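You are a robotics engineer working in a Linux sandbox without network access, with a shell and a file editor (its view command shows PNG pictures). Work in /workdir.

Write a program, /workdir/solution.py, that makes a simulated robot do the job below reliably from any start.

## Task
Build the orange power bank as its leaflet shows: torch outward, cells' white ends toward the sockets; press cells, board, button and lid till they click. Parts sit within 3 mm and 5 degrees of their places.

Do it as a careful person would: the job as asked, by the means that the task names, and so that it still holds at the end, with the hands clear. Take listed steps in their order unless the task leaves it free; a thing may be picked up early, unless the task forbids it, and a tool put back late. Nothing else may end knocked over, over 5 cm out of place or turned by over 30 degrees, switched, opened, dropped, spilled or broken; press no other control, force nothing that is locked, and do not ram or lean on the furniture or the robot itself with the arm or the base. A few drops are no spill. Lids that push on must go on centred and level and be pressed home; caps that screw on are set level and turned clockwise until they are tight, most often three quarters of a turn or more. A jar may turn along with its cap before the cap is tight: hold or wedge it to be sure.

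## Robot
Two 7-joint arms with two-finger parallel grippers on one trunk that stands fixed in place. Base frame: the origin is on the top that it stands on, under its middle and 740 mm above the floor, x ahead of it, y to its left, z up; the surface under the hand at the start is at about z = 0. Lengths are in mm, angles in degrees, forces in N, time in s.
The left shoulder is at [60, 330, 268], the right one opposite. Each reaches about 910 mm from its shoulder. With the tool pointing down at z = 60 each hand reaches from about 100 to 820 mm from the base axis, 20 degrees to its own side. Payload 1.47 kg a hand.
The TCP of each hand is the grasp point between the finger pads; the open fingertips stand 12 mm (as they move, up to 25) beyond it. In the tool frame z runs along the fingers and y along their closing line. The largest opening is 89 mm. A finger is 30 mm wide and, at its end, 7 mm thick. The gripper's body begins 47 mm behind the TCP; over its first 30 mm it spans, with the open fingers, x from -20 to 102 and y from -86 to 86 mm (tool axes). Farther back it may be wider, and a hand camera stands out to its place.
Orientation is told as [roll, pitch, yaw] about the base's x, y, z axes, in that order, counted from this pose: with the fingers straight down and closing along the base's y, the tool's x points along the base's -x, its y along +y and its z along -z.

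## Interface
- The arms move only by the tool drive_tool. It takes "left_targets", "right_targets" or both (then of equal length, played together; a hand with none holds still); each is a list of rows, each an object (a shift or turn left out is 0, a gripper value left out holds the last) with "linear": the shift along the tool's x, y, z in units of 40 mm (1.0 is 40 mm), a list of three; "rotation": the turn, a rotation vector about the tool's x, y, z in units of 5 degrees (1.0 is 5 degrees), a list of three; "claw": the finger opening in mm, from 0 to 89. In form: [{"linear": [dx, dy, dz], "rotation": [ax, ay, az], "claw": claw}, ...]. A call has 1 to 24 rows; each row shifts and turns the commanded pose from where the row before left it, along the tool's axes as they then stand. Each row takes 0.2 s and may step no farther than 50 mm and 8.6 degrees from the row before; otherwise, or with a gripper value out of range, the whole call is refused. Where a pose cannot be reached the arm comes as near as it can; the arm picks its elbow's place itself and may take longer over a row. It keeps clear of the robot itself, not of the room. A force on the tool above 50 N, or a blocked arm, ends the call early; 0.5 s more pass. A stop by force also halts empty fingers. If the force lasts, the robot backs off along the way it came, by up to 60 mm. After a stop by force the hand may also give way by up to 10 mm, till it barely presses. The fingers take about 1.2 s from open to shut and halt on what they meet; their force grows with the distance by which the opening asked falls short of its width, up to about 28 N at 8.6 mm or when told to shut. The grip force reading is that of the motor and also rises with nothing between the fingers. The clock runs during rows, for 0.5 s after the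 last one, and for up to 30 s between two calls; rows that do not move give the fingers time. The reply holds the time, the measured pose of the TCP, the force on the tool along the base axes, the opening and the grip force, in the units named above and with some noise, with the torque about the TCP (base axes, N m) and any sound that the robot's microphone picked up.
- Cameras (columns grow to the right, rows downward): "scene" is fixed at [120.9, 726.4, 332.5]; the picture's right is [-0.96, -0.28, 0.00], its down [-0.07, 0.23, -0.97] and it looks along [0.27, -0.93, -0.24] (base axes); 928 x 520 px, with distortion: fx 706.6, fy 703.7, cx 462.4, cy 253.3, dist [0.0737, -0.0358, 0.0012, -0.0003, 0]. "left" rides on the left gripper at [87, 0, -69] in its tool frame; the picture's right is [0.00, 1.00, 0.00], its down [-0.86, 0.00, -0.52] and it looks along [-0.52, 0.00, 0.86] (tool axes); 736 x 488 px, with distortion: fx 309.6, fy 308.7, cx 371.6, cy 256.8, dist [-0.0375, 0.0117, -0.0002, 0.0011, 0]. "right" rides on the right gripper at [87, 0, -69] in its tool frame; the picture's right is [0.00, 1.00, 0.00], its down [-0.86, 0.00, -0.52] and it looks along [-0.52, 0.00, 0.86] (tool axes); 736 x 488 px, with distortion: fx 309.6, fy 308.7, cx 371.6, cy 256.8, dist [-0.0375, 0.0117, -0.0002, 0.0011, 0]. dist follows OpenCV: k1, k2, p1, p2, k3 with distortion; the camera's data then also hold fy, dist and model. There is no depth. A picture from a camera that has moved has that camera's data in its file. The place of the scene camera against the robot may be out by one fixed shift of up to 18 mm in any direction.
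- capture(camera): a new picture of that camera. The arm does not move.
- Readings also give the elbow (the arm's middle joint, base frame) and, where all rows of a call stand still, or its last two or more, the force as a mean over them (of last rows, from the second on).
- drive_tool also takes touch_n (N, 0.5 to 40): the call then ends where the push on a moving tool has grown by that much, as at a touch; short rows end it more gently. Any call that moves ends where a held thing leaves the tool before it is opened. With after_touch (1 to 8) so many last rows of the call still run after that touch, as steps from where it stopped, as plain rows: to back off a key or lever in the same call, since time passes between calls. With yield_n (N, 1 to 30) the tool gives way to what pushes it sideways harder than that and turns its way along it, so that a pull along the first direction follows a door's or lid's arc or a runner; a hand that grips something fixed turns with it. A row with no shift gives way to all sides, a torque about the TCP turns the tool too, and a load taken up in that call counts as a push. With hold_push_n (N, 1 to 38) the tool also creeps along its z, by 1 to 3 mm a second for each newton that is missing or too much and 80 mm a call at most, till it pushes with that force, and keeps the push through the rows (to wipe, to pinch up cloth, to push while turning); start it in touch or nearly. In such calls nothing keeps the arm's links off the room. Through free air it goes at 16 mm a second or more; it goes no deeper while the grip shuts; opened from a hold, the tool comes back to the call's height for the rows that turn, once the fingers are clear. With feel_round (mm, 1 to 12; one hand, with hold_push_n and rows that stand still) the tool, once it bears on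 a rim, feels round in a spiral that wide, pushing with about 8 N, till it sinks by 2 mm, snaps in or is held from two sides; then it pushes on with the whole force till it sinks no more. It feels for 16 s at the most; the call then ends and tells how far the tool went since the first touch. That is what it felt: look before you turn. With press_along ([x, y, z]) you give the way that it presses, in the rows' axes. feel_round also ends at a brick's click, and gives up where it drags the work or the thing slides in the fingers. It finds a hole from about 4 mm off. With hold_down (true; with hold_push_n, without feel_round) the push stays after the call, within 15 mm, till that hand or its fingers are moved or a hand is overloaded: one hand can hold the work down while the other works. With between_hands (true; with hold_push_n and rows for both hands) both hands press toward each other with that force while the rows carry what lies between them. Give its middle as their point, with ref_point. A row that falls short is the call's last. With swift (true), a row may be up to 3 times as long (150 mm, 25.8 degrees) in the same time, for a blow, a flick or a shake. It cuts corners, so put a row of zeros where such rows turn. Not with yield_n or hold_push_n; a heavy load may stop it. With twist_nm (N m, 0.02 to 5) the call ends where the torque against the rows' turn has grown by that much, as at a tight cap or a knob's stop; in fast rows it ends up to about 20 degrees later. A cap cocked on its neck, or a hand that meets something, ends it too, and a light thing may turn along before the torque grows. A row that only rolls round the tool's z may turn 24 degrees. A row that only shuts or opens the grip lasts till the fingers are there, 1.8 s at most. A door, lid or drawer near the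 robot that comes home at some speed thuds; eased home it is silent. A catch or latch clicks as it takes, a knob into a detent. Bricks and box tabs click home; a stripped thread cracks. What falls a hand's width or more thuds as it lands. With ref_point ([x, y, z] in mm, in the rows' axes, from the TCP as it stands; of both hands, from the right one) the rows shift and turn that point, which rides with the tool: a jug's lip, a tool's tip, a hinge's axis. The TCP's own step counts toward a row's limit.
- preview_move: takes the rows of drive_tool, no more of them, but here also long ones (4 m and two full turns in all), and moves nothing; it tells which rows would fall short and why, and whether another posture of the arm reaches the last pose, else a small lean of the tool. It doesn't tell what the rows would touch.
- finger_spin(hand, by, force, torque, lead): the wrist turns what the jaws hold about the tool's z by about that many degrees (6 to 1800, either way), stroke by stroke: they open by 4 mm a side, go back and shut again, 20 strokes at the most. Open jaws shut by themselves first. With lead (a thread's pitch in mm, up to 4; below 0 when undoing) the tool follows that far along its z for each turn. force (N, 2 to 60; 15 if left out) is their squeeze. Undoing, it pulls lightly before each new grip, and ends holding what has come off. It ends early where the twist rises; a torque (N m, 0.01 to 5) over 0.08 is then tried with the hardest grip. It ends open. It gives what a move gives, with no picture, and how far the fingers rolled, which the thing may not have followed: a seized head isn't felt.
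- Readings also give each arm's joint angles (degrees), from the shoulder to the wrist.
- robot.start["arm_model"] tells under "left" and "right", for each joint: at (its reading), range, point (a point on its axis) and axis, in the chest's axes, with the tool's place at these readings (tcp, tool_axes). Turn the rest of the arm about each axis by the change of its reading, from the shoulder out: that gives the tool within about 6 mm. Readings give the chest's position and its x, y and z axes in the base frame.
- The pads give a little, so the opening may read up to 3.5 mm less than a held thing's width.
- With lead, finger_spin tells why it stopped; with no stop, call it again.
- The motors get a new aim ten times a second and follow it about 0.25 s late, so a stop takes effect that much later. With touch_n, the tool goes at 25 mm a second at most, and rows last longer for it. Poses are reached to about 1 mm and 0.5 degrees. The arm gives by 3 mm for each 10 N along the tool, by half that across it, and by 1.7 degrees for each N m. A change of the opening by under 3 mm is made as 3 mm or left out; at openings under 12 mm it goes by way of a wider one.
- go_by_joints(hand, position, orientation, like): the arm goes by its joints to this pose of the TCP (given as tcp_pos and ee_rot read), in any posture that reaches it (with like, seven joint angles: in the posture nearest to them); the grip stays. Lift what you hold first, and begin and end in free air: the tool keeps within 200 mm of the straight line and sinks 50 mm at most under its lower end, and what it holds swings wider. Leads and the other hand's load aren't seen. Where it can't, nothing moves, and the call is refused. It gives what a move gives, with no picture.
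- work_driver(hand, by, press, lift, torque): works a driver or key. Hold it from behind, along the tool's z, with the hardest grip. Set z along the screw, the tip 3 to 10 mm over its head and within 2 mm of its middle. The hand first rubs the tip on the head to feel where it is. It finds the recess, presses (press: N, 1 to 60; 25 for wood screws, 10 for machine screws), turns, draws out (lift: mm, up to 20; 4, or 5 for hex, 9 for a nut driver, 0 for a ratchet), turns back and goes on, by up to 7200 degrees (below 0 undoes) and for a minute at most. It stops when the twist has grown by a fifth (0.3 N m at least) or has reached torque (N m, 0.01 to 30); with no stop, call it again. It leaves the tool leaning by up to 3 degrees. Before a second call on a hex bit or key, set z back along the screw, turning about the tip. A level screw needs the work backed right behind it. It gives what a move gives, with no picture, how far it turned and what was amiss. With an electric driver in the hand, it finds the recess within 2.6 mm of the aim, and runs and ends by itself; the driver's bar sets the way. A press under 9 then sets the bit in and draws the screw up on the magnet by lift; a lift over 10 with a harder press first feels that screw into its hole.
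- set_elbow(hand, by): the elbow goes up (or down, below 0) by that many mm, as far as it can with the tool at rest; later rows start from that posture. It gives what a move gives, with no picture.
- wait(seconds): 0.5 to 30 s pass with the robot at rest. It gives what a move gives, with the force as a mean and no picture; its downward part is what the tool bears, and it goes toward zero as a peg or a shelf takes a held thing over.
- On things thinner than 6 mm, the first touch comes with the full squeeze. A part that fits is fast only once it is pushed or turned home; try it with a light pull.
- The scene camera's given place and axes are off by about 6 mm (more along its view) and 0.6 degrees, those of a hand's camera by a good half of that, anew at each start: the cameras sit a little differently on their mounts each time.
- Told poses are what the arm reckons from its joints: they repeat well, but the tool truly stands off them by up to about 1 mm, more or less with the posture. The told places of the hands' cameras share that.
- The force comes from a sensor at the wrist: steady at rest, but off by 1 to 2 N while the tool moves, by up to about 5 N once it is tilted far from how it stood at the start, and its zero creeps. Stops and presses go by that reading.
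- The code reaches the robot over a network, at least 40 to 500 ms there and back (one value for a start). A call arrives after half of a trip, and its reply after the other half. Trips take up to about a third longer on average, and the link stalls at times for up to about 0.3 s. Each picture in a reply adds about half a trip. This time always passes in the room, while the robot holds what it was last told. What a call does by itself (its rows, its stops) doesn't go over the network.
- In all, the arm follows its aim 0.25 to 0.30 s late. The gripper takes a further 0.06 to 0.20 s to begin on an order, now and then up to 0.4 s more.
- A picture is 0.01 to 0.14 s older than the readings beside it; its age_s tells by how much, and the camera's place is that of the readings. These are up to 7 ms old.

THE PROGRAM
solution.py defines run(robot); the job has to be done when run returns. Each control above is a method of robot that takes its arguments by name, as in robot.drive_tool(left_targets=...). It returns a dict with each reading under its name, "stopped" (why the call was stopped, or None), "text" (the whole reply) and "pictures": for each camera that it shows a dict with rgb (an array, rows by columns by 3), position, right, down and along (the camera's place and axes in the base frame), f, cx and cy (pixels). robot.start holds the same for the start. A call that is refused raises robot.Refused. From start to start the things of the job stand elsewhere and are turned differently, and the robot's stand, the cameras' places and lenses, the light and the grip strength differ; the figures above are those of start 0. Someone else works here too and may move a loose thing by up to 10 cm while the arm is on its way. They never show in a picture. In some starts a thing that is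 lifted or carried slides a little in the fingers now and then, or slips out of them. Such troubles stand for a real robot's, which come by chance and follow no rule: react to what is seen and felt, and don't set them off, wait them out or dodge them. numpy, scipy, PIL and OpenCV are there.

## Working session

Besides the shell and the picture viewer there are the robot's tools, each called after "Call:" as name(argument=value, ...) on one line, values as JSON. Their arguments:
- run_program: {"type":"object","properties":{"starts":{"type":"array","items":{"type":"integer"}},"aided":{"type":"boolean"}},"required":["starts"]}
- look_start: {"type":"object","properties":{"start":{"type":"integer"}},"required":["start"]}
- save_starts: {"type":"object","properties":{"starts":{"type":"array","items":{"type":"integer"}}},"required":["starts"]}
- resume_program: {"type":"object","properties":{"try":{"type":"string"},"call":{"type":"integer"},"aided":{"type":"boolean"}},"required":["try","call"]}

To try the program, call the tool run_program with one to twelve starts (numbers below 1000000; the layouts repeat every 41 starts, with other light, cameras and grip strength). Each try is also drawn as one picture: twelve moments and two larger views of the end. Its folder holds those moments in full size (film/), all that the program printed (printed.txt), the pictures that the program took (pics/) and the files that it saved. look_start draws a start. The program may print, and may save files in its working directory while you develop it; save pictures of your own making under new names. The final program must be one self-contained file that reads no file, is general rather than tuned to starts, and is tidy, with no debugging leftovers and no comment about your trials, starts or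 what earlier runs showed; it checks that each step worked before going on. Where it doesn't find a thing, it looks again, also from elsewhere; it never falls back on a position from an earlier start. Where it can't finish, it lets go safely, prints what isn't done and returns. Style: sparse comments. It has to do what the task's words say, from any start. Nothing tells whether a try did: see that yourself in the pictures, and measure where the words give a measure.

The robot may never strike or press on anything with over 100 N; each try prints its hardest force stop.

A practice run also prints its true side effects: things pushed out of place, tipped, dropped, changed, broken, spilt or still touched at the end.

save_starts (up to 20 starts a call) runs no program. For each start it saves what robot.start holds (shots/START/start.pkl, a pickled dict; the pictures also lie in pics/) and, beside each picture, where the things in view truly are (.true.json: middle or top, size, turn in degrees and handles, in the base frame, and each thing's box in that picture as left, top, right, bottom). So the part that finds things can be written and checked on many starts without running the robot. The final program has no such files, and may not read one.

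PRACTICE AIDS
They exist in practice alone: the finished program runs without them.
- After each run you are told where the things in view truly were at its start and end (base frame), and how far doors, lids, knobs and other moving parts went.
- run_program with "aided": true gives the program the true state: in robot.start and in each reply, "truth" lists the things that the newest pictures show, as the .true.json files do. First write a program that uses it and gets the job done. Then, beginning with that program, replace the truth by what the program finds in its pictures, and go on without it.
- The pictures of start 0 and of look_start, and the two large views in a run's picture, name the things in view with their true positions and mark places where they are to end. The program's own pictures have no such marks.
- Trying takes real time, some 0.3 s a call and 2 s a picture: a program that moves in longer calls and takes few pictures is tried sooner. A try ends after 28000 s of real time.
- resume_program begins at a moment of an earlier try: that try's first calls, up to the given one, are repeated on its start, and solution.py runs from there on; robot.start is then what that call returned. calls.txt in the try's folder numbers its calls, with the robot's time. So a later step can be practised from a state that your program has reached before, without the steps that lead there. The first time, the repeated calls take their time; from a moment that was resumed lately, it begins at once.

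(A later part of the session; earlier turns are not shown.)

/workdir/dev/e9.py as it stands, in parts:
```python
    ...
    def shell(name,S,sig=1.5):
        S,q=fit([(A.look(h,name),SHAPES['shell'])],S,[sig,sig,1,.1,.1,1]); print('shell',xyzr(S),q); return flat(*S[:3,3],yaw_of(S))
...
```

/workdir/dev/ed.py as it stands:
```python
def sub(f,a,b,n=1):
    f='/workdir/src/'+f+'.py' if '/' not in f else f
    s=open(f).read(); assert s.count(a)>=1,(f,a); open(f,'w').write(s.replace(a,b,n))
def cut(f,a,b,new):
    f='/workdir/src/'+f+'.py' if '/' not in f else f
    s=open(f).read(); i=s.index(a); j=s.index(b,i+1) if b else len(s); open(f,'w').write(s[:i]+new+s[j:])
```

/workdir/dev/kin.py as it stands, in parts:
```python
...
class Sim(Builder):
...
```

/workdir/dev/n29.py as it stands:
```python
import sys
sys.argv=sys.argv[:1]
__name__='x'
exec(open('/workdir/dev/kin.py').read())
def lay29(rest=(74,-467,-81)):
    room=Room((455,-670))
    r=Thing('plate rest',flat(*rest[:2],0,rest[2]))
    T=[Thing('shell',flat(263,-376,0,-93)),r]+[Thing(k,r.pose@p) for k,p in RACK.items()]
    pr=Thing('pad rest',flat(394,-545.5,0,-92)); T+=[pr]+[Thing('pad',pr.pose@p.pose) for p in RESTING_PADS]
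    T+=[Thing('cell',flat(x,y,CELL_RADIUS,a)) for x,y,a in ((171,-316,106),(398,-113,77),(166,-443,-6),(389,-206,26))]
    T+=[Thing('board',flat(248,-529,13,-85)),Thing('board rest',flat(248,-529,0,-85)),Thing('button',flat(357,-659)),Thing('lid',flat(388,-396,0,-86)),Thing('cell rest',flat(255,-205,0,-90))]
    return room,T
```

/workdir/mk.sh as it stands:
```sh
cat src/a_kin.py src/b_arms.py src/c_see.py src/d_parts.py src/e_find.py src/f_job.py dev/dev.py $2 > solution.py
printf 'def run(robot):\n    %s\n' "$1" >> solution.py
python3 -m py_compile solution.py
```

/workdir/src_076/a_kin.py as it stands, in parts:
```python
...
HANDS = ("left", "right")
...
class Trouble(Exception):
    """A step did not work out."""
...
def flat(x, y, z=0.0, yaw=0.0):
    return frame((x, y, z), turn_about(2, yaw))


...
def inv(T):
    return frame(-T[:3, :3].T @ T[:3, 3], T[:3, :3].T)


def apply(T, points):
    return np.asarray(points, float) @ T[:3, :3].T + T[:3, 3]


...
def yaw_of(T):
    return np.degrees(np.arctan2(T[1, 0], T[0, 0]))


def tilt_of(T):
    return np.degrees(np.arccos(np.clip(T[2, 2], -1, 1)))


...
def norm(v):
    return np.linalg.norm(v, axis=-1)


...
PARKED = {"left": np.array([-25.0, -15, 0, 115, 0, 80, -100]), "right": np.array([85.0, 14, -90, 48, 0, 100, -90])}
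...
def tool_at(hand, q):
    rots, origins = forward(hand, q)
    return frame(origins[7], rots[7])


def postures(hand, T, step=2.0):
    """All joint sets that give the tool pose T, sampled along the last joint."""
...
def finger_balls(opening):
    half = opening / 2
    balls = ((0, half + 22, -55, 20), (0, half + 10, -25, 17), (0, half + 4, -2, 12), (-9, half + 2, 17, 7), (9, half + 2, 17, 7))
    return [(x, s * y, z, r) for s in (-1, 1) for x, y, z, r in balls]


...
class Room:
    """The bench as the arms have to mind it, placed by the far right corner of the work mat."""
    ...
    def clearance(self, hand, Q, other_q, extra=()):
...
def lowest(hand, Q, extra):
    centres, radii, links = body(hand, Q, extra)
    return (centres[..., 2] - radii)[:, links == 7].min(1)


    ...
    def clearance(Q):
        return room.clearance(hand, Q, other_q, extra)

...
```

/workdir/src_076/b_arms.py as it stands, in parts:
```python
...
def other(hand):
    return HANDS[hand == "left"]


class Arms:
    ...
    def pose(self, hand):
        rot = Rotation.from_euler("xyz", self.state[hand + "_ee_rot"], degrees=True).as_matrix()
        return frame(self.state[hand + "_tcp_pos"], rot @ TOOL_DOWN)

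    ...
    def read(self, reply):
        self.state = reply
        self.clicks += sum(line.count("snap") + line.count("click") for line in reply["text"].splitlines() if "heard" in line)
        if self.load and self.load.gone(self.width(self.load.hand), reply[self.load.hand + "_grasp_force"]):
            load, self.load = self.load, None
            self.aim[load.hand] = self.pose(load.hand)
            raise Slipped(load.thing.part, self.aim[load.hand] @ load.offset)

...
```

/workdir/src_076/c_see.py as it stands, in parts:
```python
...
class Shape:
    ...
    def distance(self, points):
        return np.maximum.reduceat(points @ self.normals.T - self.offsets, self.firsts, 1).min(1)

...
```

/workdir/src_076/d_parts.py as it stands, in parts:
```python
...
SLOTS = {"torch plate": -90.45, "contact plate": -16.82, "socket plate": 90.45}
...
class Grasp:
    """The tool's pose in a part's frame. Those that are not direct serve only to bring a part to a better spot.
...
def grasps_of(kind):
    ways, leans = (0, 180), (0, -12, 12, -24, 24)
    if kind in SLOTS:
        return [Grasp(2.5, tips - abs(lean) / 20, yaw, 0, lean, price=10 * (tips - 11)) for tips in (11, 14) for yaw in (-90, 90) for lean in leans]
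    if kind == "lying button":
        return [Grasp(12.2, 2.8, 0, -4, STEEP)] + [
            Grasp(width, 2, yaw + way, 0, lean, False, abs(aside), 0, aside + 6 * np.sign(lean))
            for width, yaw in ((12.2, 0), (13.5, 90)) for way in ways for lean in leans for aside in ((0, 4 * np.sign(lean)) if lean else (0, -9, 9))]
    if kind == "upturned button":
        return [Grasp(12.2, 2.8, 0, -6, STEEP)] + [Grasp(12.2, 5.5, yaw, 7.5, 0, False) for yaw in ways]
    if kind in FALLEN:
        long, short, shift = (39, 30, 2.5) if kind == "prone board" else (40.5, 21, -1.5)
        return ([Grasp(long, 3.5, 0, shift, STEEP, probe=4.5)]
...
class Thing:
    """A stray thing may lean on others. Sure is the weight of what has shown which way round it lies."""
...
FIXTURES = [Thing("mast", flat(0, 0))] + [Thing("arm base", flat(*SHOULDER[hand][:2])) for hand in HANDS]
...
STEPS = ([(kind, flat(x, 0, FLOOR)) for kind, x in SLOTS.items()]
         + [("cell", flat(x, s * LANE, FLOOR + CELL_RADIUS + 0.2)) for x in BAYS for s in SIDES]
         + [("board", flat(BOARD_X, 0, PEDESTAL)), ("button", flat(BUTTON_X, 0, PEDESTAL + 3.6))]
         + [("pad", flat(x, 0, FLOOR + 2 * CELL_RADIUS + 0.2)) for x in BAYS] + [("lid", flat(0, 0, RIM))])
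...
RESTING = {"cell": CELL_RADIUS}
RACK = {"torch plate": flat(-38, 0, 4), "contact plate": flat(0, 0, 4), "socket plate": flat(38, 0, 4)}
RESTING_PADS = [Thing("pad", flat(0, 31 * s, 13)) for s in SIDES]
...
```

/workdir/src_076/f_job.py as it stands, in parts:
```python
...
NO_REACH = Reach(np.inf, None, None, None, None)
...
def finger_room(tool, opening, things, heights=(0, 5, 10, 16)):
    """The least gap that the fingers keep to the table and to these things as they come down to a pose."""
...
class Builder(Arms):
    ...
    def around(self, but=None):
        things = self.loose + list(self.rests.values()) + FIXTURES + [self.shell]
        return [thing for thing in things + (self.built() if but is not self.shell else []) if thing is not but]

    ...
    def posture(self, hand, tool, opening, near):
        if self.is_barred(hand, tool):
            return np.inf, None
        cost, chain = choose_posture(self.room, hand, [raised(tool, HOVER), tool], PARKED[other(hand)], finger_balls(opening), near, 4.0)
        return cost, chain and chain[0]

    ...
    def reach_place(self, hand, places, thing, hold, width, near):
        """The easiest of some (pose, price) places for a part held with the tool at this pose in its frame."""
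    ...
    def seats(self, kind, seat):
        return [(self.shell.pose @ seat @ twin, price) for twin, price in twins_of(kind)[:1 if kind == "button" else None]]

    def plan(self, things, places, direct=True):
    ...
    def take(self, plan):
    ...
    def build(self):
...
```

```bash
cd /workdir && python3 - <<'E'
exec(open('/workdir/dev/ed.py').read())
sub('d_parts','''        return [Grasp(2.5, tips - abs(lean) / 20, yaw, 0, lean, price=10 * (tips - 11)) for tips in (11, 14) for yaw in (-90, 90) for lean in leans]
''','''        return ([Grasp(2.5, tips - abs(lean) / 20, yaw, 0, lean, price=10 * (tips - 11)) for tips in (11, 14) for yaw in (-90, 90) for lean in leans]
                + [Grasp(2.5, 9, yaw, 0, lean, aside=lean / 8) for yaw in (-90, 90) for lean in (36, 48, 60)])
''')
E
cat > dev/tight.py <<'E'
"""Kinematic test: one part at a time in tight spots."""
import sys
ARGS=sys.argv[1:]
exec(open('/workdir/dev/n29.py').read())
def case(kind,seed):
    r=np.random.default_rng(seed); front=r.choice([505,455]); right=r.choice([-420,-520,-620,-670,-720]); room=Room((front,right))
    where=r.choice(['base','base','base','mast','front','wall'])
    for _ in range(100000):
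        yaw=r.uniform(0,360) if 'rest' not in kind else -90+r.uniform(-24,24)
        t=Thing(kind,flat(r.uniform(30,front+30),right+r.uniform(0,600 if 'rest' not in kind else 330),RESTING.get(kind,0),yaw)); P=apply(t.pose,t.shape.points[::2])
        b,m=norm(P[:,:2]-[60,-330]).min(),norm(P[:,:2]).min()
        if b<75 or m<78 or P[:,0].min()<(30 if kind!='shell' else 0) or P[:,0].max()>front+12 or P[:,1].min()<right-25: continue
        if {'base':b<105,'mast':m<105 or 'rest' in kind and b<105,'front':P[:,0].max()>front-12,'wall':P[:,1].min()<right+10}[where]: break
    else: return None
    T=[t]+([Thing(k,t.pose@p) for k,p in RACK.items()] if kind=='plate rest' else [Thing('board',t.pose@flat(.8,0,13))] if kind=='board rest' else [Thing('pad',t.pose@p.pose) for p in RESTING_PADS] if kind=='pad rest' else [])
    if kind=='shell':
        for _ in range(1000):
            pr=Thing('plate rest',flat(r.uniform(200,300),right+r.uniform(80,250),0,-90)); P=apply(pr.pose,pr.shape.points[::3])
            if all(o.shape.distance(apply(inv(o.pose),P)).min()>50 for o in T+FIXTURES): break
        T+=[pr]+[Thing(k,pr.pose@p) for k,p in RACK.items()]
    else:
        for _ in range(10000):
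            sh=Thing('shell',flat(r.uniform(200,360),right+r.uniform(200,480),0,r.uniform(0,360))); P=apply(sh.pose,sh.shape.points[::5])
            if P[:,0].max()<front-50 and all(o.shape.distance(apply(inv(o.pose),P)).min()>(25 if o not in FIXTURES else 60) for o in T+FIXTURES): break
        T.append(sh)
    return room,T,where,b,m
def trial(kind,seed,verbose=False):
    c=case(kind,seed)
    if not c: return
    room,T,where,b,m=c; B=Sim(room,T); B.verbose=verbose; p=T[0].pose
    parts={'plate rest':list(SLOTS),'shell':list(SLOTS),'board rest':['board'],'pad rest':['pad','pad']}.get(kind,[kind])
    first=[k for k,_ in STEPS].index(parts[0]); B.todo=list(STEPS[first:]); B.fitted=[]
    B.order_lanes=lambda:None
    def fake_shove(thing,_s=B.shove):
        done=_s(thing)
        if done: thing.pose=B.lost[thing.part]; B.events.append('shove %s'%thing.pose[:2,3].round())
        if done and thing.kind in SLOTS: raise Trouble('shoved a plate')
        return done
    B.shove=fake_shove
    n=len(parts); adv=B.advance
    def advance(trouble):
        if len(B.todo)<=len(STEPS)-first-n: B.settled=True
        else: adv(trouble)
    B.advance=advance; t=time.process_time(); leans=[]; take=B.take
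    def take2(plan): leans.append('%s%d%s'%(plan.thing.kind[:2],round(180-tilt_of(plan.grasp.pose)),'' if plan.grasp.direct else 'r')); take(plan)
    B.take=take2
    try: B.build(); res='ok'
    except Trouble as e: res='FAIL %s'%e
    except Exception: res='CRASH '+traceback.format_exc()[-600:]
    ev=collections.Counter(B.events)
    print(kind,seed,res,'|',where,'room %d %d at %s %d b%d m%d cpu %d |'%(room.front,room.mat_right,p[:2,3].round(),yaw_of(p),b,m,time.process_time()-t),' '.join(leans),'|',', '.join(k+(' x%d'%n if n>1 else '') for k,n in ev.items()),flush=True)
    return B
if ARGS:
    for kind in ARGS[0].split(','):
        for seed in eval(ARGS[1]): trial(kind,seed,len(ARGS)>2)
E
(timeout 550 python3 dev/tight.py "plate rest" "range(40)" > /tmp/p.txt &  timeout 550 python3 dev/tight.py "cell,button,board rest" "range(30)" > /tmp/q.txt; wait); cut -c1-220 /tmp/p.txt /tmp/q.txt
```

```text
plate rest 0 ok | mast room 455 -670 at [  78. -462.] -96 b77 m412 cpu 4 | to36 co24 so24 | 
plate rest 1 ok | front room 505 -620 at [ 465. -331.] -72 b367 m514 cpu 2 | to0 co0 so0 | 
plate rest 2 ok | base room 455 -520 at [ 184. -347.] -80 b93 m336 cpu 2 | to12 co12 so12 | 
plate rest 3 ok | base room 455 -420 at [  97. -190.] -90 b89 m155 cpu 2 | to0 co12 so24 | 
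plate rest 4 ok | wall room 455 -720 at [ 395. -662.] -95 b420 m714 cpu 2 | to12 co12 so0 | 
plate rest 5 ok | base room 455 -720 at [ 154. -430.] -87 b82 m399 cpu 2 | to24 co24 so12 | 
plate rest 6 ok | mast room 505 -620 at [ 136. -472.] -85 b103 m435 cpu 2 | to24 co0 so12 | TOUR 1:cont L780 x136 z193
plate rest 7 ok | front room 455 -670 at [ 428. -451.] -99 b356 m571 cpu 2 | to0 co0 so0 | 
plate rest 8 ok | base room 455 -520 at [ 114. -456.] -101 b81 m412 cpu 7 | to12 co0 so12 | 
plate rest 9 ok | wall room 505 -720 at [ 416. -669.] -102 b443 m733 cpu 2 | to0 co0 so0 | 
plate rest 10 ok | base room 455 -720 at [ 153. -435.] -92 b87 m403 cpu 4 | to12 co12 so0 | 
plate rest 11 ok | front room 505 -420 at [ 457. -226.] -112 b359 m482 cpu 2 | to0 co0 so0 | 
plate rest 12 ok | wall room 455 -520 at [ 335. -482.] -102 b278 m534 cpu 3 | to0 co0 so0 | 
plate rest 13 ok | front room 455 -720 at [ 419. -656.] -84 b430 m720 cpu 2 | to0 co0 so0 | 
plate rest 14 ok | mast room 505 -720 at [ 115. -450.] -105 b77 m407 cpu 2 | to24 co24 so0 | 
plate rest 15 ok | front room 455 -670 at [ 425. -483.] -76 b346 m586 cpu 1 | to0 co0 so12 | TOUR 2:sock L694 x179 z269
plate rest 16 ok | front room 455 -620 at [ 418. -400.] -88 b330 m524 cpu 2 | to0 co0 so12 | 
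plate rest 17 ok | base room 455 -720 at [ 189. -393.] -72 b91 m381 cpu 2 | to24 co24 so12 | 
plate rest 18 FAIL no clear way for the right arm | base room 455 -520 at [  68. -200.] -100 b77 m153 cpu 276 | to0 co12 so60 so60 so60 so60 so60 so60 so60 so60 so60 so60 so60 so60 so60 so60 so60 so60 so60 so60 so60 | 2:
plate rest 19 ok | base room 455 -620 at [ 157. -417.] -106 b91 m389 cpu 3 | to12 co12 so0 | 
plate rest 20 ok | base room 455 -520 at [  75. -195.] -110 b80 m154 cpu 37 | to0 co12 so36 so48 so36 | 2:no clear way for the left arm x2, TOUR 2:sock L857 x20 z238
plate rest 21 FAIL the torch plate cannot be brought to its place | base room 505 -670 at [  75. -462.] -79 b80 m415 cpu 91 |  | 0:the torch plate cannot be brought  x19
plate rest 22 ok | mast room 455 -520 at [ 170. -325.] -104 b79 m312 cpu 1 | to12 co12 so24 | 
plate rest 23 ok | base room 505 -670 at [ 140. -447.] -81 b84 m413 cpu 3 | to24 co12 so0 | 
cell 0 ok | mast room 455 -670 at [ 98. -86.] -15 b235 m97 cpu 3 | ce0 | 
cell 1 ok | front room 505 -620 at [ 482. -366.] 173 b391 m573 cpu 2 | ce0 | 
cell 2 ok | base room 455 -520 at [ 117. -236.] 127 b93 m229 cpu 1 | ce0 | 
cell 3 ok | base room 455 -420 at [ 138. -260.] -4 b77 m270 cpu 1 | ce0 | 
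cell 4 ok | wall room 455 -720 at [ 381. -683.] -131 b465 m762 cpu 2 | ce0 | 
cell 5 ok | base room 455 -720 at [  63. -205.] 145 b102 m184 cpu 2 | ce0 | 
cell 6 ok | mast room 505 -620 at [  63. -100.] -42 b202 m84 cpu 1 | ce0 | 
cell 7 ok | front room 455 -670 at [ 428. -273.] 108 b359 m476 cpu 2 | ce0 | 
cell 8 ok | base room 455 -520 at [ 171. -336.] -93 b102 m345 cpu 1 | ce0 | 
cell 9 ok | wall room 505 -720 at [ 394. -711.] 116 b473 m780 cpu 1 | ce0 | 
cell 10 ok | base room 455 -720 at [ 166. -331.] 62 b86 m344 cpu 1 | ce0 | TOUR 0:cell L787 x177 z227
cell 11 ok | front room 505 -420 at [ 482. -162.] 29 b421 m481 cpu 1 | ce0 | 
cell 12 ok | wall room 455 -520 at [ 119. -486.] 32 b154 m482 cpu 3 | ce0 | TOUR 0:cell L752 x130 z162
cell 13 ok | front room 455 -720 at [ 428. -497.] -19 b371 m623 cpu 1 | ce0 | 
cell 14 ok | mast room 505 -720 at [  45. -122.] 83 b175 m97 cpu 2 | ce0 | 
cell 15 ok | front room 455 -670 at [ 419. -422.] 122 b341 m561 cpu 2 | ce0 | 
cell 16 ok | front room 455 -620 at [ 428. -108.] 7 b396 m408 cpu 2 | ce0 | 
cell 17 ok | base room 455 -720 at [ 121. -449.] 83 b101 m431 cpu 1 | ce0 | 
cell 18 ok | base room 455 -520 at [ 187. -376.] 125 b104 m386 cpu 1 | ce0 | 
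cell 19 ok | base room 455 -620 at [  73. -234.] 153 b82 m217 cpu 4 | ce0r ce0 | 0:relay
cell 20 ok | base room 455 -520 at [ 192. -304.] -169 b102 m340 cpu 1 | ce0 | 
cell 21 ok | base room 505 -670 at [ 161. -387.] 0 b84 m399 cpu 1 | ce0 | 
cell 22 ok | mast room 455 -520 at [ 98. -81.] 8 b235 m100 cpu 2 | ce0 | 
cell 23 ok | base room 505 -670 at [ 158. -295.] -61 b93 m302 cpu 4 | ce0r ce0 | 0:relay
cell 24 ok | front room 505 -520 at [ 471. -468.] -154 b404 m645 cpu 1 | ce0 | 
cell 25 ok | wall room 455 -420 at [ 379. -410.] -117 b313 m539 cpu 2 | ce0 | 
cell 26 ok | mast room 455 -620 at [105. -55.] -30 b259 m86 cpu 2 | ce0 | 
cell 27 ok | base room 505 -670 at [ 145. -272.] -99 b75 m277 cpu 1 | ce0 | 
cell 28 ok | base room 455 -720 at [  71. -443.] -160 b101 m434 cpu 1 | ce0 | TOUR 0:cell L907 x60 z216
cell 29 ok | mast room 455 -420 at [ 67. -92.] -175 b227 m91 cpu 2 | ce0 | 
button 0 ok | mast room 455 -670 at [ 46. -78.] 71 b246 m84 cpu 1 | bu0 | 
button 1 ok | front room 505 -620 at [ 509. -433.] 51 b454 m662 cpu 1 | bu0 | 
button 2 ok | base room 455 -520 at [ 108. -411.] 70 b88 m419 cpu 5 | bu18r bu0 | 0:relay
button 3 ok | base room 455 -420 at [ 138. -260.] -4 b98 m288 cpu 6 | bu18r bu0 | 0:relay
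button 4 ok | wall room 455 -720 at [ 455. -708.] 175 b540 m835 cpu 1 | bu0 | 
button 5 ok | base room 455 -720 at [ 139. -275.] -159 b90 m302 cpu 3 | bu18r bu0 | 0:relay
button 6 ok | mast room 505 -620 at [ 52. -76.] -162 b248 m85 cpu 1 | bu0 | 
button 7 ok | front room 455 -670 at [ 447. -292.] 167 b383 m528 cpu 1 | bu0 | 
button 8 ok | base room 455 -520 at [ 114. -404.] 92 b85 m413 cpu 6 | bu18r bu0 | 0:relay
button 9 ok | wall room 505 -720 at [  68. -716.] -99 b379 m712 cpu 1 | bu0 | 
button 10 ok | base room 455 -720 at [  98. -412.] -61 b84 m417 cpu 6 | bu18r bu0 | 0:relay, TOUR 0:butt L799 x101 z172
button 11 ok | front room 505 -420 at [488.   0.] -13 b534 m482 cpu 1 | bu0 | 
button 12 ok | wall room 455 -520 at [ 420. -518.] -37 b400 m661 cpu 1 | bu0 | 
button 13 ok | front room 455 -720 at [ 447. -495.] -177 b414 m660 cpu 1 | bu0 | 
button 15 ok | front room 455 -670 at [ 443. -390.] 119 b381 m584 cpu 1 | bu0 | 
button 16 ok | front room 455 -620 at [ 455. -585.] -173 b464 m734 cpu 1 | bu0 | 
button 17 ok | base room 455 -720 at [ 107. -397.] -145 b76 m405 cpu 4 | bu32r bu0 | 0:relay
button 18 ok | base room 455 -520 at [ 132. -376.] -50 b79 m392 cpu 4 | bu32r bu0 | 0:relay
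button 19 ok | base room 455 -620 at [  57. -434.] 98 b97 m431 cpu 5 | bu18r bu0 | 0:relay, TOUR 0:butt L1017 x58 z236
button 20 ok | base room 455 -520 at [ 100. -241.] 100 b91 m254 cpu 5 | bu18r bu0 | 0:relay
button 21 ok | base room 505 -670 at [  43. -414.] 100 b79 m409 cpu 4 | bu32r bu0 | 0:relay
button 22 ok | mast room 455 -520 at [88. -6.] 90 b319 m82 cpu 5 | bu18r bu0 | 0:relay
button 23 ok | base room 505 -670 at [ 158. -295.] -61 b97 m328 cpu 3 | bu18r bu0 | 0:relay
button 24 ok | front room 505 -520 at [ 506. -501.] 147 b471 m706 cpu 1 | bu0 | 
button 25 ok | wall room 455 -420 at [ 197. -419.] 77 b157 m456 cpu 5 | bu18r bu0 | 0:relay
button 26 ok | mast room 455 -620 at [100. -30.] -3 b296 m98 cpu 1 | bu0 | 
button 27 ok | base room 505 -670 at [ 145. -272.] -99 b96 m302 cpu 6 | bu18r bu0 | 0:relay
button 28 ok | base room 455 -720 at [ 134. -267.] 17 b91 m292 cpu 7 | bu18r bu0 | 0:relay
button 29 ok | mast room 455 -420 at [ 51. -83.] -96 b240 m91 cpu 2 | bu0 | TOUR 0:butt L669 x50 z311
board rest 0 ok | mast room 455 -670 at [  87. -449.] -112 b87 m422 cpu 1 | bo0 | 
board rest 1 ok | front room 505 -620 at [ 465. -331.] -72 b371 m535 cpu 0 | bo0 | 
board rest 2 ok | base room 455 -520 at [ 122. -228.] -108 b92 m222 cpu 1 | bo10r bo0 | 0:relay
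board rest 3 ok | base room 455 -420 at [ 165. -257.] -107 b91 m269 cpu 1 | bo0 | 
board rest 4 ok | wall room 455 -720 at [ 260. -696.] -102 b382 m708 cpu 0 | bo0 | 
board rest 5 ok | base room 455 -720 at [ 154. -430.] -87 b101 m426 cpu 0 | bo0 | 
board rest 6 ok | mast room 505 -620 at [ 188. -362.] -86 b99 m375 cpu 2 | bo20r bo0 | 0:relay, TOUR 0:boar L788 x188 z220
board rest 7 ok | front room 455 -670 at [ 428. -451.] -99 b356 m585 cpu 1 | bo0 | 
board rest 8 ok | base room 455 -520 at [ 114. -456.] -101 b102 m437 cpu 3 | bo0 | 
board rest 9 ok | wall room 505 -720 at [ 425. -694.] -84 b480 m780 cpu 0 | bo0 | 
board rest 10 ok | base room 455 -720 at [ 153. -435.] -92 b104 m429 cpu 1 | bo0 | 
board rest 11 ok | front room 505 -420 at [ 482. -278.] -110 b389 m525 cpu 1 | bo0 | 
board rest 12 ok | wall room 455 -520 at [ 335. -482.] -102 b281 m551 cpu 1 | bo0 | 
board rest 13 ok | front room 455 -720 at [ 428. -597.] -68 b420 m705 cpu 0 | bo0 | 
board rest 14 ok | mast room 505 -720 at [ 115. -450.] -105 b96 m430 cpu 1 | bo0 | 
board rest 15 ok | front room 455 -670 at [ 425. -483.] -76 b360 m610 cpu 1 | bo0 | 
board rest 16 ok | front room 455 -620 at [ 428. -338.] -112 b333 m512 cpu 1 | bo0 | 
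board rest 17 ok | base room 455 -720 at [ 111. -459.] -108 b103 m438 cpu 0 | bo0 | 
board rest 18 ok | base room 455 -520 at [ 101. -437.] -79 b88 m423 cpu 3 | bo10r bo0 | 0:relay, TOUR 0:boar L875 x101 z176
board rest 19 ok | base room 455 -620 at [ 148. -413.] -66 b89 m414 cpu 2 | bo20r bo0 | 0:relay
board rest 20 ok | base room 455 -520 at [ 179. -330.] -102 b88 m340 cpu 1 | bo0r bo0 | 0:relay
board rest 21 ok | base room 505 -670 at [ 166. -393.] -89 b88 m394 cpu 3 | bo20r bo0 | 0:relay
board rest 22 ok | mast room 455 -520 at [ 170. -325.] -104 b77 m330 cpu 6 | bo0 | shove [ 184. -272.], 0:the board had to be pushed clear
board rest 23 ok | base room 505 -670 at [  87. -454.] -107 b93 m429 cpu 0 | bo0 | 
board rest 24 ok | front room 505 -520 at [ 471. -491.] -86 b407 m645 cpu 0 | bo0 | 
board rest 25 ok | wall room 455 -420 at [ 379. -415.] -81 b295 m527 cpu 1 | bo0 | 
board rest 26 ok | mast room 455 -620 at [ 110. -453.] -87 b102 m437 cpu 1 | bo0 | TOUR 0:boar L826 x109 z163
board rest 27 ok | base room 505 -670 at [  94. -443.] -69 b93 m425 cpu 2 | bo20r bo0 | 0:relay
board rest 28 ok | base room 455 -720 at [ 164. -400.] -91 b89 m399 cpu 2 | bo10r bo0 | 0:relay
board rest 29 ok | mast room 455 -420 at [ 173. -249.] -110 b104 m267 cpu 1 | bo0 | 
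```

```bash
cd /workdir && cat > /tmp/t.py <<'E'
import sys
sys.argv=sys.argv[:1]
exec(open('/workdir/dev/tight.py').read())
for seed,kind in ((21,'torch plate'),(18,'socket plate')):
  room,T,*_=case('plate rest',seed); B=Sim(room,T)
  for th in [t for t in B.loose if t.kind==kind]:
    print(th.kind, th.pose[:3,3], 'shell',B.shell.pose[:2,3],yaw_of(B.shell.pose))
    for lean in (36,48,56,60,64,68):
      for yaw in (-90,90):
       for aside in (lean/8,0,-5):
        g=Grasp(2.5,9,yaw,0,lean,aside=aside)
        tool=th.pose@g.pose
        fr=finger_room(tool,14,B.around(th))
        out=[]
        for h in HANDS:
            Q=postures(h,tool,2.0)
            gap=room.clearance(h,Q,PARKED[other(h)],finger_balls(14)) if len(Q) else np.array([-99])
            c,q=B.posture(h,tool,14,None)
            put=B.reach_place(h,B.seats(kind,dict(STEPS)[kind]),th,g.pose,2.5,q) if q is not None else NO_REACH
            out.append('%s gap %.0f cost %.0f put %.0f'%(h,gap.max(),c,put.cost))
        if 'cost inf' not in out[0] or 'cost inf' not in out[1]: print('  lean',lean,'yaw',yaw,'aside',aside,'room %.1f'%fr,out)
E
python3 /tmp/t.py; cat /tmp/p.txt | tail -n +19 | cut -c1-600 | head -3
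```

```text
torch plate [  68.3 -424.4    4. ] shell [ 356.9 -351.4] 40.46511000504322
  lean 48 yaw -90 aside 0 room -1.9 ['left gap -99 cost inf put inf', 'right gap 10 cost 93 put 21']
  lean 48 yaw -90 aside -5 room 0.8 ['left gap -99 cost inf put inf', 'right gap 12 cost 79 put 15']
  lean 56 yaw -90 aside 7.0 room -2.4 ['left gap -99 cost inf put inf', 'right gap 8 cost 88 put 25']
  lean 56 yaw -90 aside 0 room 1.4 ['left gap -99 cost inf put inf', 'right gap 12 cost 71 put 20']
  lean 56 yaw -90 aside -5 room 3.1 ['left gap -99 cost inf put inf', 'right gap 15 cost 60 put 20']
  lean 56 yaw 90 aside -5 room -5.0 ['left gap -99 cost inf put inf', 'right gap 6 cost 99 put inf']
  lean 60 yaw -90 aside 7.5 room -1.1 ['left gap -99 cost inf put inf', 'right gap 9 cost 82 put inf']
  lean 60 yaw -90 aside 0 room 3.1 ['left gap -99 cost inf put inf', 'right gap 13 cost 66 put 31']
  lean 60 yaw -90 aside -5 room 3.1 ['left gap -99 cost inf put inf', 'right gap 16 cost 56 put 31']
  lean 60 yaw 90 aside 0 room -6.0 ['left gap -99 cost inf put inf', 'right gap 5 cost 101 put 146']
  lean 60 yaw 90 aside -5 room -3.7 ['left gap -99 cost inf put inf', 'right gap 7 cost 90 put 142']
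  lean 64 yaw -90 aside 8.0 room 0.0 ['left gap -99 cost inf put inf', 'right gap 10 cost 80 put inf']
  lean 64 yaw -90 aside 0 room 3.1 ['left gap -99 cost inf put inf', 'right gap 14 cost 65 put 48']
  lean 64 yaw -90 aside -5 room 3.1 ['left gap -99 cost inf put inf', 'right gap 14 cost 60 put 48']
  lean 64 yaw 90 aside 0 room -4.8 ['left gap -99 cost inf put inf', 'right gap 6 cost 96 put 140']
  lean 64 yaw 90 aside -5 room -2.5 ['left gap -99 cost inf put inf', 'right gap 8 cost 86 put 138']
socket plate [  60.7 -237.3    4. ] shell [ 290.2 -139.6] -152.32627313906076
  lean 36 yaw -90 aside -5 room -3.0 ['left gap 7 cost 90 put 52', 'right gap 6 cost 130 put 17']
  lean 48 yaw -90 aside 6.0 room -3.7 ['left gap 9 cost 80 put 60', 'right gap 8 cost 99 put 35']
  lean 48 yaw -90 aside 0 room 0.4 ['left gap 12 cost 66 put 61', 'right gap 11 cost 84 put 34']
  lean 48 yaw -90 aside -5 room 3.4 ['left gap 15 cost 55 put 62', 'right gap 14 cost 72 put 29']
  lean 56 yaw -90 aside 7.0 room -0.3 ['left gap 11 cost 76 put 76', 'right gap 10 cost 92 put 46']
  lean 56 yaw -90 aside 0 room 3.1 ['left gap 15 cost 61 put 81', 'right gap 14 cost 76 put 51']
  lean 56 yaw -90 aside -5 room 3.1 ['left gap 16 cost 55 put 85', 'right gap 15 cost 73 put 55']
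  lean 60 yaw -90 aside 7.5 room 1.4 ['left gap 12 cost 74 put 97', 'right gap 11 cost 97 put 64']
  lean 60 yaw -90 aside 0 room 3.1 ['left gap 16 cost 60 put 105', 'right gap 15 cost 89 put 83']
  lean 60 yaw -90 aside -5 room 3.1 ['left gap 17 cost 56 put 110', 'right gap 16 cost 76 put 85']
  lean 64 yaw -90 aside 8.0 room 3.0 ['left gap 13 cost 73 put inf', 'right gap 12 cost 81 put inf']
  lean 64 yaw -90 aside 0 room 3.1 ['left gap 14 cost 65 put inf', 'right gap 14 cost 64 put inf']
  lean 64 yaw -90 aside -5 room 3.1 ['left gap 14 cost 62 put inf', 'right gap 14 cost 61 put inf']
plate rest 18 FAIL no clear way for the right arm | base room 455 -520 at [  68. -200.] -100 b77 m153 cpu 276 | to0 co12 so60 so60 so60 so60 so60 so60 so60 so60 so60 so60 so60 so60 so60 so60 so60 so60 so60 so60 so60 | 2:no clear way for the left arm x9, 2:no clear way for the right arm x10, 2:the socket plate cannot be brought x9
plate rest 19 ok | base room 455 -620 at [ 157. -417.] -106 b91 m389 cpu 3 | to12 co12 so0 | 
plate rest 20 ok | base room 455 -520 at [  75. -195.] -110 b80 m154 cpu 37 | to0 co12 so36 so48 so36 | 2:no clear way for the left arm x2, TOUR 2:sock L857 x20 z238
```

```bash
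cd /workdir && python3 - <<'E'
exec(open('/workdir/dev/ed.py').read())
sub('d_parts','''[Grasp(2.5, 9, yaw, 0, lean, aside=lean / 8) for yaw in (-90, 90) for lean in (36, 48, 60)]''','''[Grasp(2.5, 9, yaw, 0, lean, aside=aside) for yaw in (-90, 90) for lean in (36, 46, 56) for aside in (1, -4)]''')
E
sed -i "s/where=r.choice(\['base','base','base','mast','front','wall'\])/where=r.choice(['base','base','base','mast','front','wall']) if seed<1000 else 'base'/; s/'base':b<105/'base':b<(105 if seed<1000 else 88) and (seed<1000 or t.pose[0,3]<125)/" dev/tight.py
(timeout 550 python3 dev/tight.py "plate rest" "[18,21,20]+list(range(1000,1015))" > /tmp/p.txt &  timeout 550 python3 dev/tight.py "plate rest" "range(1015,1035)" > /tmp/q.txt; wait); cut -c1-260 /tmp/p.txt /tmp/q.txt
```

```text
plate rest 18 ok | base room 455 -520 at [  68. -200.] -100 b77 m153 cpu 16 | to0 co12 so46 so46 | 2:no clear way for the left arm
plate rest 21 ok | base room 505 -670 at [  75. -462.] -79 b80 m415 cpu 3 | to56 co36 so0 | TOUR 2:sock L791 x81 z207
plate rest 20 ok | base room 455 -520 at [  75. -195.] -110 b80 m154 cpu 29 | to0 co12 so46 so36 so36 | 2:no clear way for the left arm x2, TOUR 2:sock L762 x44 z146
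plate rest 1000 ok | base room 505 -620 at [ 105. -461.] -112 b84 m416 cpu 3 | to24 co24 so0 | 
plate rest 1001 ok | base room 455 -670 at [ 114. -446.] -69 b75 m406 cpu 3 | to56 co36 so0 | 
plate rest 1002 ok | base room 455 -520 at [ 104. -459.] -106 b80 m413 cpu 7 | to24 co24 so12 so12 so0 | 2:the right hand cannot come down th x2, TOUR 2:sock L863 x93 z215
plate rest 1003 ok | base room 505 -420 at [ 109. -203.] -67 b81 m177 cpu 1 | to0 co12 so12 | 
plate rest 1004 ok | base room 455 -420 at [ 105. -197.] -96 b85 m166 cpu 4 | to0 co12 so36 so0 | 2:relay, TOUR 2:sock L702 x118 z274
plate rest 1005 ok | base room 505 -420 at [ 101. -195.] -95 b86 m162 cpu 2 | to0 co12 so36 | 
plate rest 1006 ok | base room 455 -520 at [  68. -463.] -101 b77 m411 cpu 5 | to36 co12 so0 | TOUR 0:torc L787 x89 z111, TOUR 1:cont L801 x73 z115, TOUR 2:sock L908 x60 z164
plate rest 1007 ok | base room 505 -420 at [  66. -193.] -86 b84 m147 cpu 3 | to0 co12 so36 | 
plate rest 1008 ok | base room 505 -420 at [ 114. -215.] -67 b75 m190 cpu 1 | to0 co12 so24 | 
plate rest 1009 FAIL no clear way for the left arm | base room 455 -420 at [  76. -201.] -109 b75 m159 cpu 355 | to0 co12 so36 so46 so56 so36 so46 so56 so36 so46 so56 so36 so46 so56 so36 so46 so56 so36 so46 so56 so36 so46 so56 so36 so46 so56 so36 so46 so56 so3
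plate rest 1010 ok | base room 455 -420 at [  63. -193.] -90 b84 m146 cpu 6 | to0 co12 so56 so0 | 2:relay
plate rest 1011 ok | base room 505 -520 at [  73. -472.] -107 b84 m419 cpu 3 | to24 co24 so12 | 
plate rest 1012 ok | base room 455 -520 at [ 123. -451.] -68 b84 m413 cpu 4 | to46 co24 so12 | TOUR 1:cont L778 x132 z178
plate rest 1013 ok | base room 505 -670 at [ 116. -457.] -88 b81 m415 cpu 3 | to24 co12 so12 | TOUR 0:torc L814 x125 z191
plate rest 1014 ok | base room 455 -620 at [  73. -461.] -103 b75 m409 cpu 3 | to46 co36 so0 | TOUR 2:sock L894 x64 z212
plate rest 1015 ok | base room 455 -520 at [  91. -197.] -70 b79 m163 cpu 4 | to0 co0 so12 | TOUR 0:torc L824 x78 z241
plate rest 1016 ok | base room 455 -520 at [ 103. -456.] -90 b76 m411 cpu 3 | to36 co36 so24 | 
plate rest 1017 ok | base room 455 -720 at [ 104. -461.] -100 b80 m414 cpu 3 | to12 co12 so0 | 
plate rest 1018 FAIL the torch plate cannot be brought to its place | base room 455 -620 at [  57. -458.] -90 b76 m407 cpu 104 |  | 0:the torch plate cannot be brought  x19
plate rest 1019 FAIL no clear way for the right arm | base room 505 -520 at [  82. -202.] -104 b77 m162 cpu 295 | to0 co24 so56 so56 so56 so56 so56 so56 so56 so56 so56 so56 so56 so56 so56 so56 so56 so56 so56 so56 so56 | 2:no clear way for the right arm x10, 2:
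plate rest 1020 ok | base room 455 -620 at [  73. -460.] -76 b78 m413 cpu 10 | to46 to0 co36 so0 | 0:relay, TOUR 0:torc L1097 x28 z277, TOUR 1:cont L986 x8 z145, TOUR 2:sock L798 x82 z106
plate rest 1021 ok | base room 505 -520 at [  80. -466.] -97 b81 m416 cpu 27 | to36 to0 co0 co12 so12 | 0:relay, 1:no clear way for the right arm, TOUR 2:sock L791 x70 z147
plate rest 1022 ok | base room 455 -420 at [  89. -192.] -72 b83 m157 cpu 2 | to0 co12 so24 | 
plate rest 1023 ok | base room 505 -520 at [ 105. -456.] -82 b79 m414 cpu 3 | to36 co36 so24 | 
plate rest 1024 ok | base room 455 -520 at [  90. -465.] -96 b81 m416 cpu 3 | to36 co12 so24 | TOUR 1:cont L785 x94 z153
plate rest 1025 ok | base room 455 -720 at [ 119. -458.] -73 b87 m421 cpu 3 | to46 co24 so0 | 
plate rest 1026 ok | base room 455 -420 at [ 124. -205.] -72 b87 m183 cpu 1 | to0 co12 so12 | 
plate rest 1027 ok | base room 455 -420 at [  87. -189.] -82 b86 m151 cpu 2 | to0 co12 so24 | 
plate rest 1028 ok | base room 455 -720 at [  68. -472.] -102 b85 m419 cpu 3 | to36 co12 so12 | TOUR 2:sock L770 x54 z250
plate rest 1029 ok | base room 455 -720 at [  87. -468.] -72 b87 m421 cpu 4 | to46 co36 so36 | 
plate rest 1030 ok | base room 505 -520 at [ 123. -212.] -68 b83 m191 cpu 1 | to0 co12 so12 | 
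plate rest 1031 ok | base room 455 -670 at [  91. -458.] -72 b79 m413 cpu 5 | to56 to0 co36 so0 | 0:relay, TOUR 1:cont L831 x15 z166
plate rest 1032 ok | base room 505 -720 at [ 111. -455.] -82 b79 m414 cpu 3 | to36 co36 so0 | 
plate rest 1033 ok | base room 455 -720 at [  72. -468.] -78 b85 m420 cpu 4 | to46 to12 co0 so0 | 0:relay
plate rest 1034 ok | base room 455 -720 at [ 103. -464.] -83 b86 m421 cpu 3 | to36 co24 so0 | TOUR 1:cont L756 x113 z149
```

```bash
cd /workdir && cat > /tmp/t.py <<'E'
import sys
sys.argv=sys.argv[:1]
exec(open('/workdir/dev/tight.py').read())
fw=find_way
cnt=[0]
def find_way(room,hand,first,last,other_q,extra,rng,trail,barred):
    w=fw(room,hand,first,last,other_q,extra,rng,trail,barred)
    if not w:
        print('NO WAY',hand,first,last,'gaps',room.clearance(hand,[first,last],other_q,extra),'low',lowest(hand,[first,last],extra),tool_at(hand,first)[:3,3],tool_at(hand,first)[:3,2],tool_at(hand,last)[:3,3],tool_at(hand,last)[:3,2],flush=True)
        cnt[0]+=1
        if cnt[0]>2: raise SystemExit
    return w
trial('plate rest',int(os.environ['S']),True)
E
(S=1019 timeout 300 python3 /tmp/t.py > /tmp/p.txt & S=1009 timeout 300 python3 /tmp/t.py > /tmp/q.txt; wait); cut -c1-330 /tmp/p.txt /tmp/q.txt
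```

```text
plan torch plate left 71 [ 52.8  20.4  34.8 121.1 -16.9  43.1 -96. ] [74.6 33.7  2.4 95.6 -1.7 50.8 20. ]
plan contact plate left 178 [ 46.1  36.5  58.  113.5 -64.6  63.7 -56. ] [63.7 54.8  7.7 57.7 -1.5 91.4 12. ]
plan socket plate right 357 [  41.6   60.9   91.   160.1  -48.9  111.3 -148. ] [ -36.3   19.6   36.7  136.2   37.9   66.9 -148. ]
NO WAY right [  78.6  -13.1  -62.9  127.2   -2.8   85.6 -160. ] [  41.6   60.9   91.   160.1  -48.9  111.3 -148. ] gaps [72.7 12.9] low [172.3  55. ] [ 357.8 -240.   198.5] [-0.5 -0.  -0.9] [  49.2 -233.    79. ] [ 0.8 -0.2 -0.6]
again no clear way for the right arm
plan socket plate
plan relay left 341 [-18.2 -63.6 115.7 107.9  -1.9  43.1 100. ] [  16.4   59.6   45.8   85.3   19.7   58.3 -112. ]
NO WAY left [ -25.  -15.    0.  115.    0.   80. -100.] [-18.2 -63.6 115.7 107.9  -1.9  43.1 100. ] gaps [138.   13.9] low [310.7  55. ] [424.  499.7 334.7] [ 0.  0. -1.] [  49.2 -233.    79. ] [ 0.8 -0.2 -0.6]
again no clear way for the left arm
plan socket plate
plan relay
plan relay
plan relay
plan relay
plan relay
plan relay
plan relay
plan relay
plan relay
plan relay
plan relay
plan relay
plan relay
plan relay
plan relay
plan relay
plan relay
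plan relay
plan relay
plan relay
again the socket plate cannot be brought to its place
plan socket plate right 357 [  41.6   60.9   91.   160.1  -48.9  111.3 -148. ] [ -36.3   19.6   36.7  136.2   37.9   66.9 -148. ]
NO WAY right [ 85.  14. -90.  48.   0. 100. -90.] [  41.6   60.9   91.   160.1  -48.9  111.3 -148. ] gaps [166.7  12.9] low [638.6  55. ] [ 517.4 -270.3  666.5] [ 0.5 -0.3 -0.8] [  49.2 -233.    79. ] [ 0.8 -0.2 -0.6]
plan torch plate left 56 [  52.    20.6   36.1  121.3  -17.6   43.2 -100. ] [ 74.4  24.7  -0.7 110.1   0.4  45.3   8. ]
plan contact plate left 145 [ 57.1  25.6  37.9 115.6 -38.4  46.7 -80. ] [66.8 32.6 -1.1 95.2  0.7 64.3 -0. ]
plan socket plate right 293 [111.7  11.7  29.5 154.6 159.2 -52.2   0. ] [   8.4    4.7    6.3  142.    47.1   51.3 -136. ]
NO WAY right [ 104.5    1.5  -80.2  120.9   12.6   85.  -160. ] [111.7  11.7  29.5 154.6 159.2 -52.2   0. ] gaps [55.6 14. ] low [172.3  56.1] [ 357.8 -140.   198.5] [-0.5 -0.  -0.9] [  45.7 -230.5   82.1] [ 0.6 -0.2 -0.8]
again no clear way for the right arm
plan socket plate right 278 [113.4 -22.4  27.6 169.8  -8.3  72.9 160. ] [  40.8   11.8  -32.6  138.2   57.3   65.3 -148. ]
NO WAY right [ 104.5    1.5  -80.2  120.9   12.6   85.  -160. ] [113.4 -22.4  27.6 169.8  -8.3  72.9 160. ] gaps [55.6 16. ] low [172.3  55.7] [ 357.8 -140.   198.5] [-0.5 -0.  -0.9] [  42.7 -229.5   80.9] [ 0.7 -0.2 -0.7]
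again no clear way for the right arm
plan socket plate right 338 [  41.    45.2   91.7  158.7  -42.5   99.9 -156. ] [   7.6   16.4   -3.9  135.    56.6   70.3 -152. ]
NO WAY right [ 104.5    1.5  -80.2  120.9   12.6   85.  -160. ] [  41.    45.2   91.7  158.7  -42.5   99.9 -156. ] gaps [55.6 14. ] low [172.3  55. ] [ 357.8 -140.   198.5] [-0.5 -0.  -0.9] [  40.2 -228.6   79. ] [ 0.8 -0.3 -0.6]
```

```bash
cd /workdir && cat > dev/steep.py <<'E'
_g=grasps_of
SHIFT=[0]
def grasps_of(kind):
    G=_g(kind)
    if kind in SLOTS:
        want=(56,46,36)[(list(SLOTS).index(kind)+SHIFT[0])%3]
        for g in G:
            if abs(180-tilt_of(g.pose)-want)<1: g.price=-200
    return G
E
sh mk.sh 'SHIFT[0]=int(abs(robot.start["left_tcp_pos"][0]*10))%3; attempt(Dev(robot),until=3)' dev/steep.py
```

```text
(no output)
```

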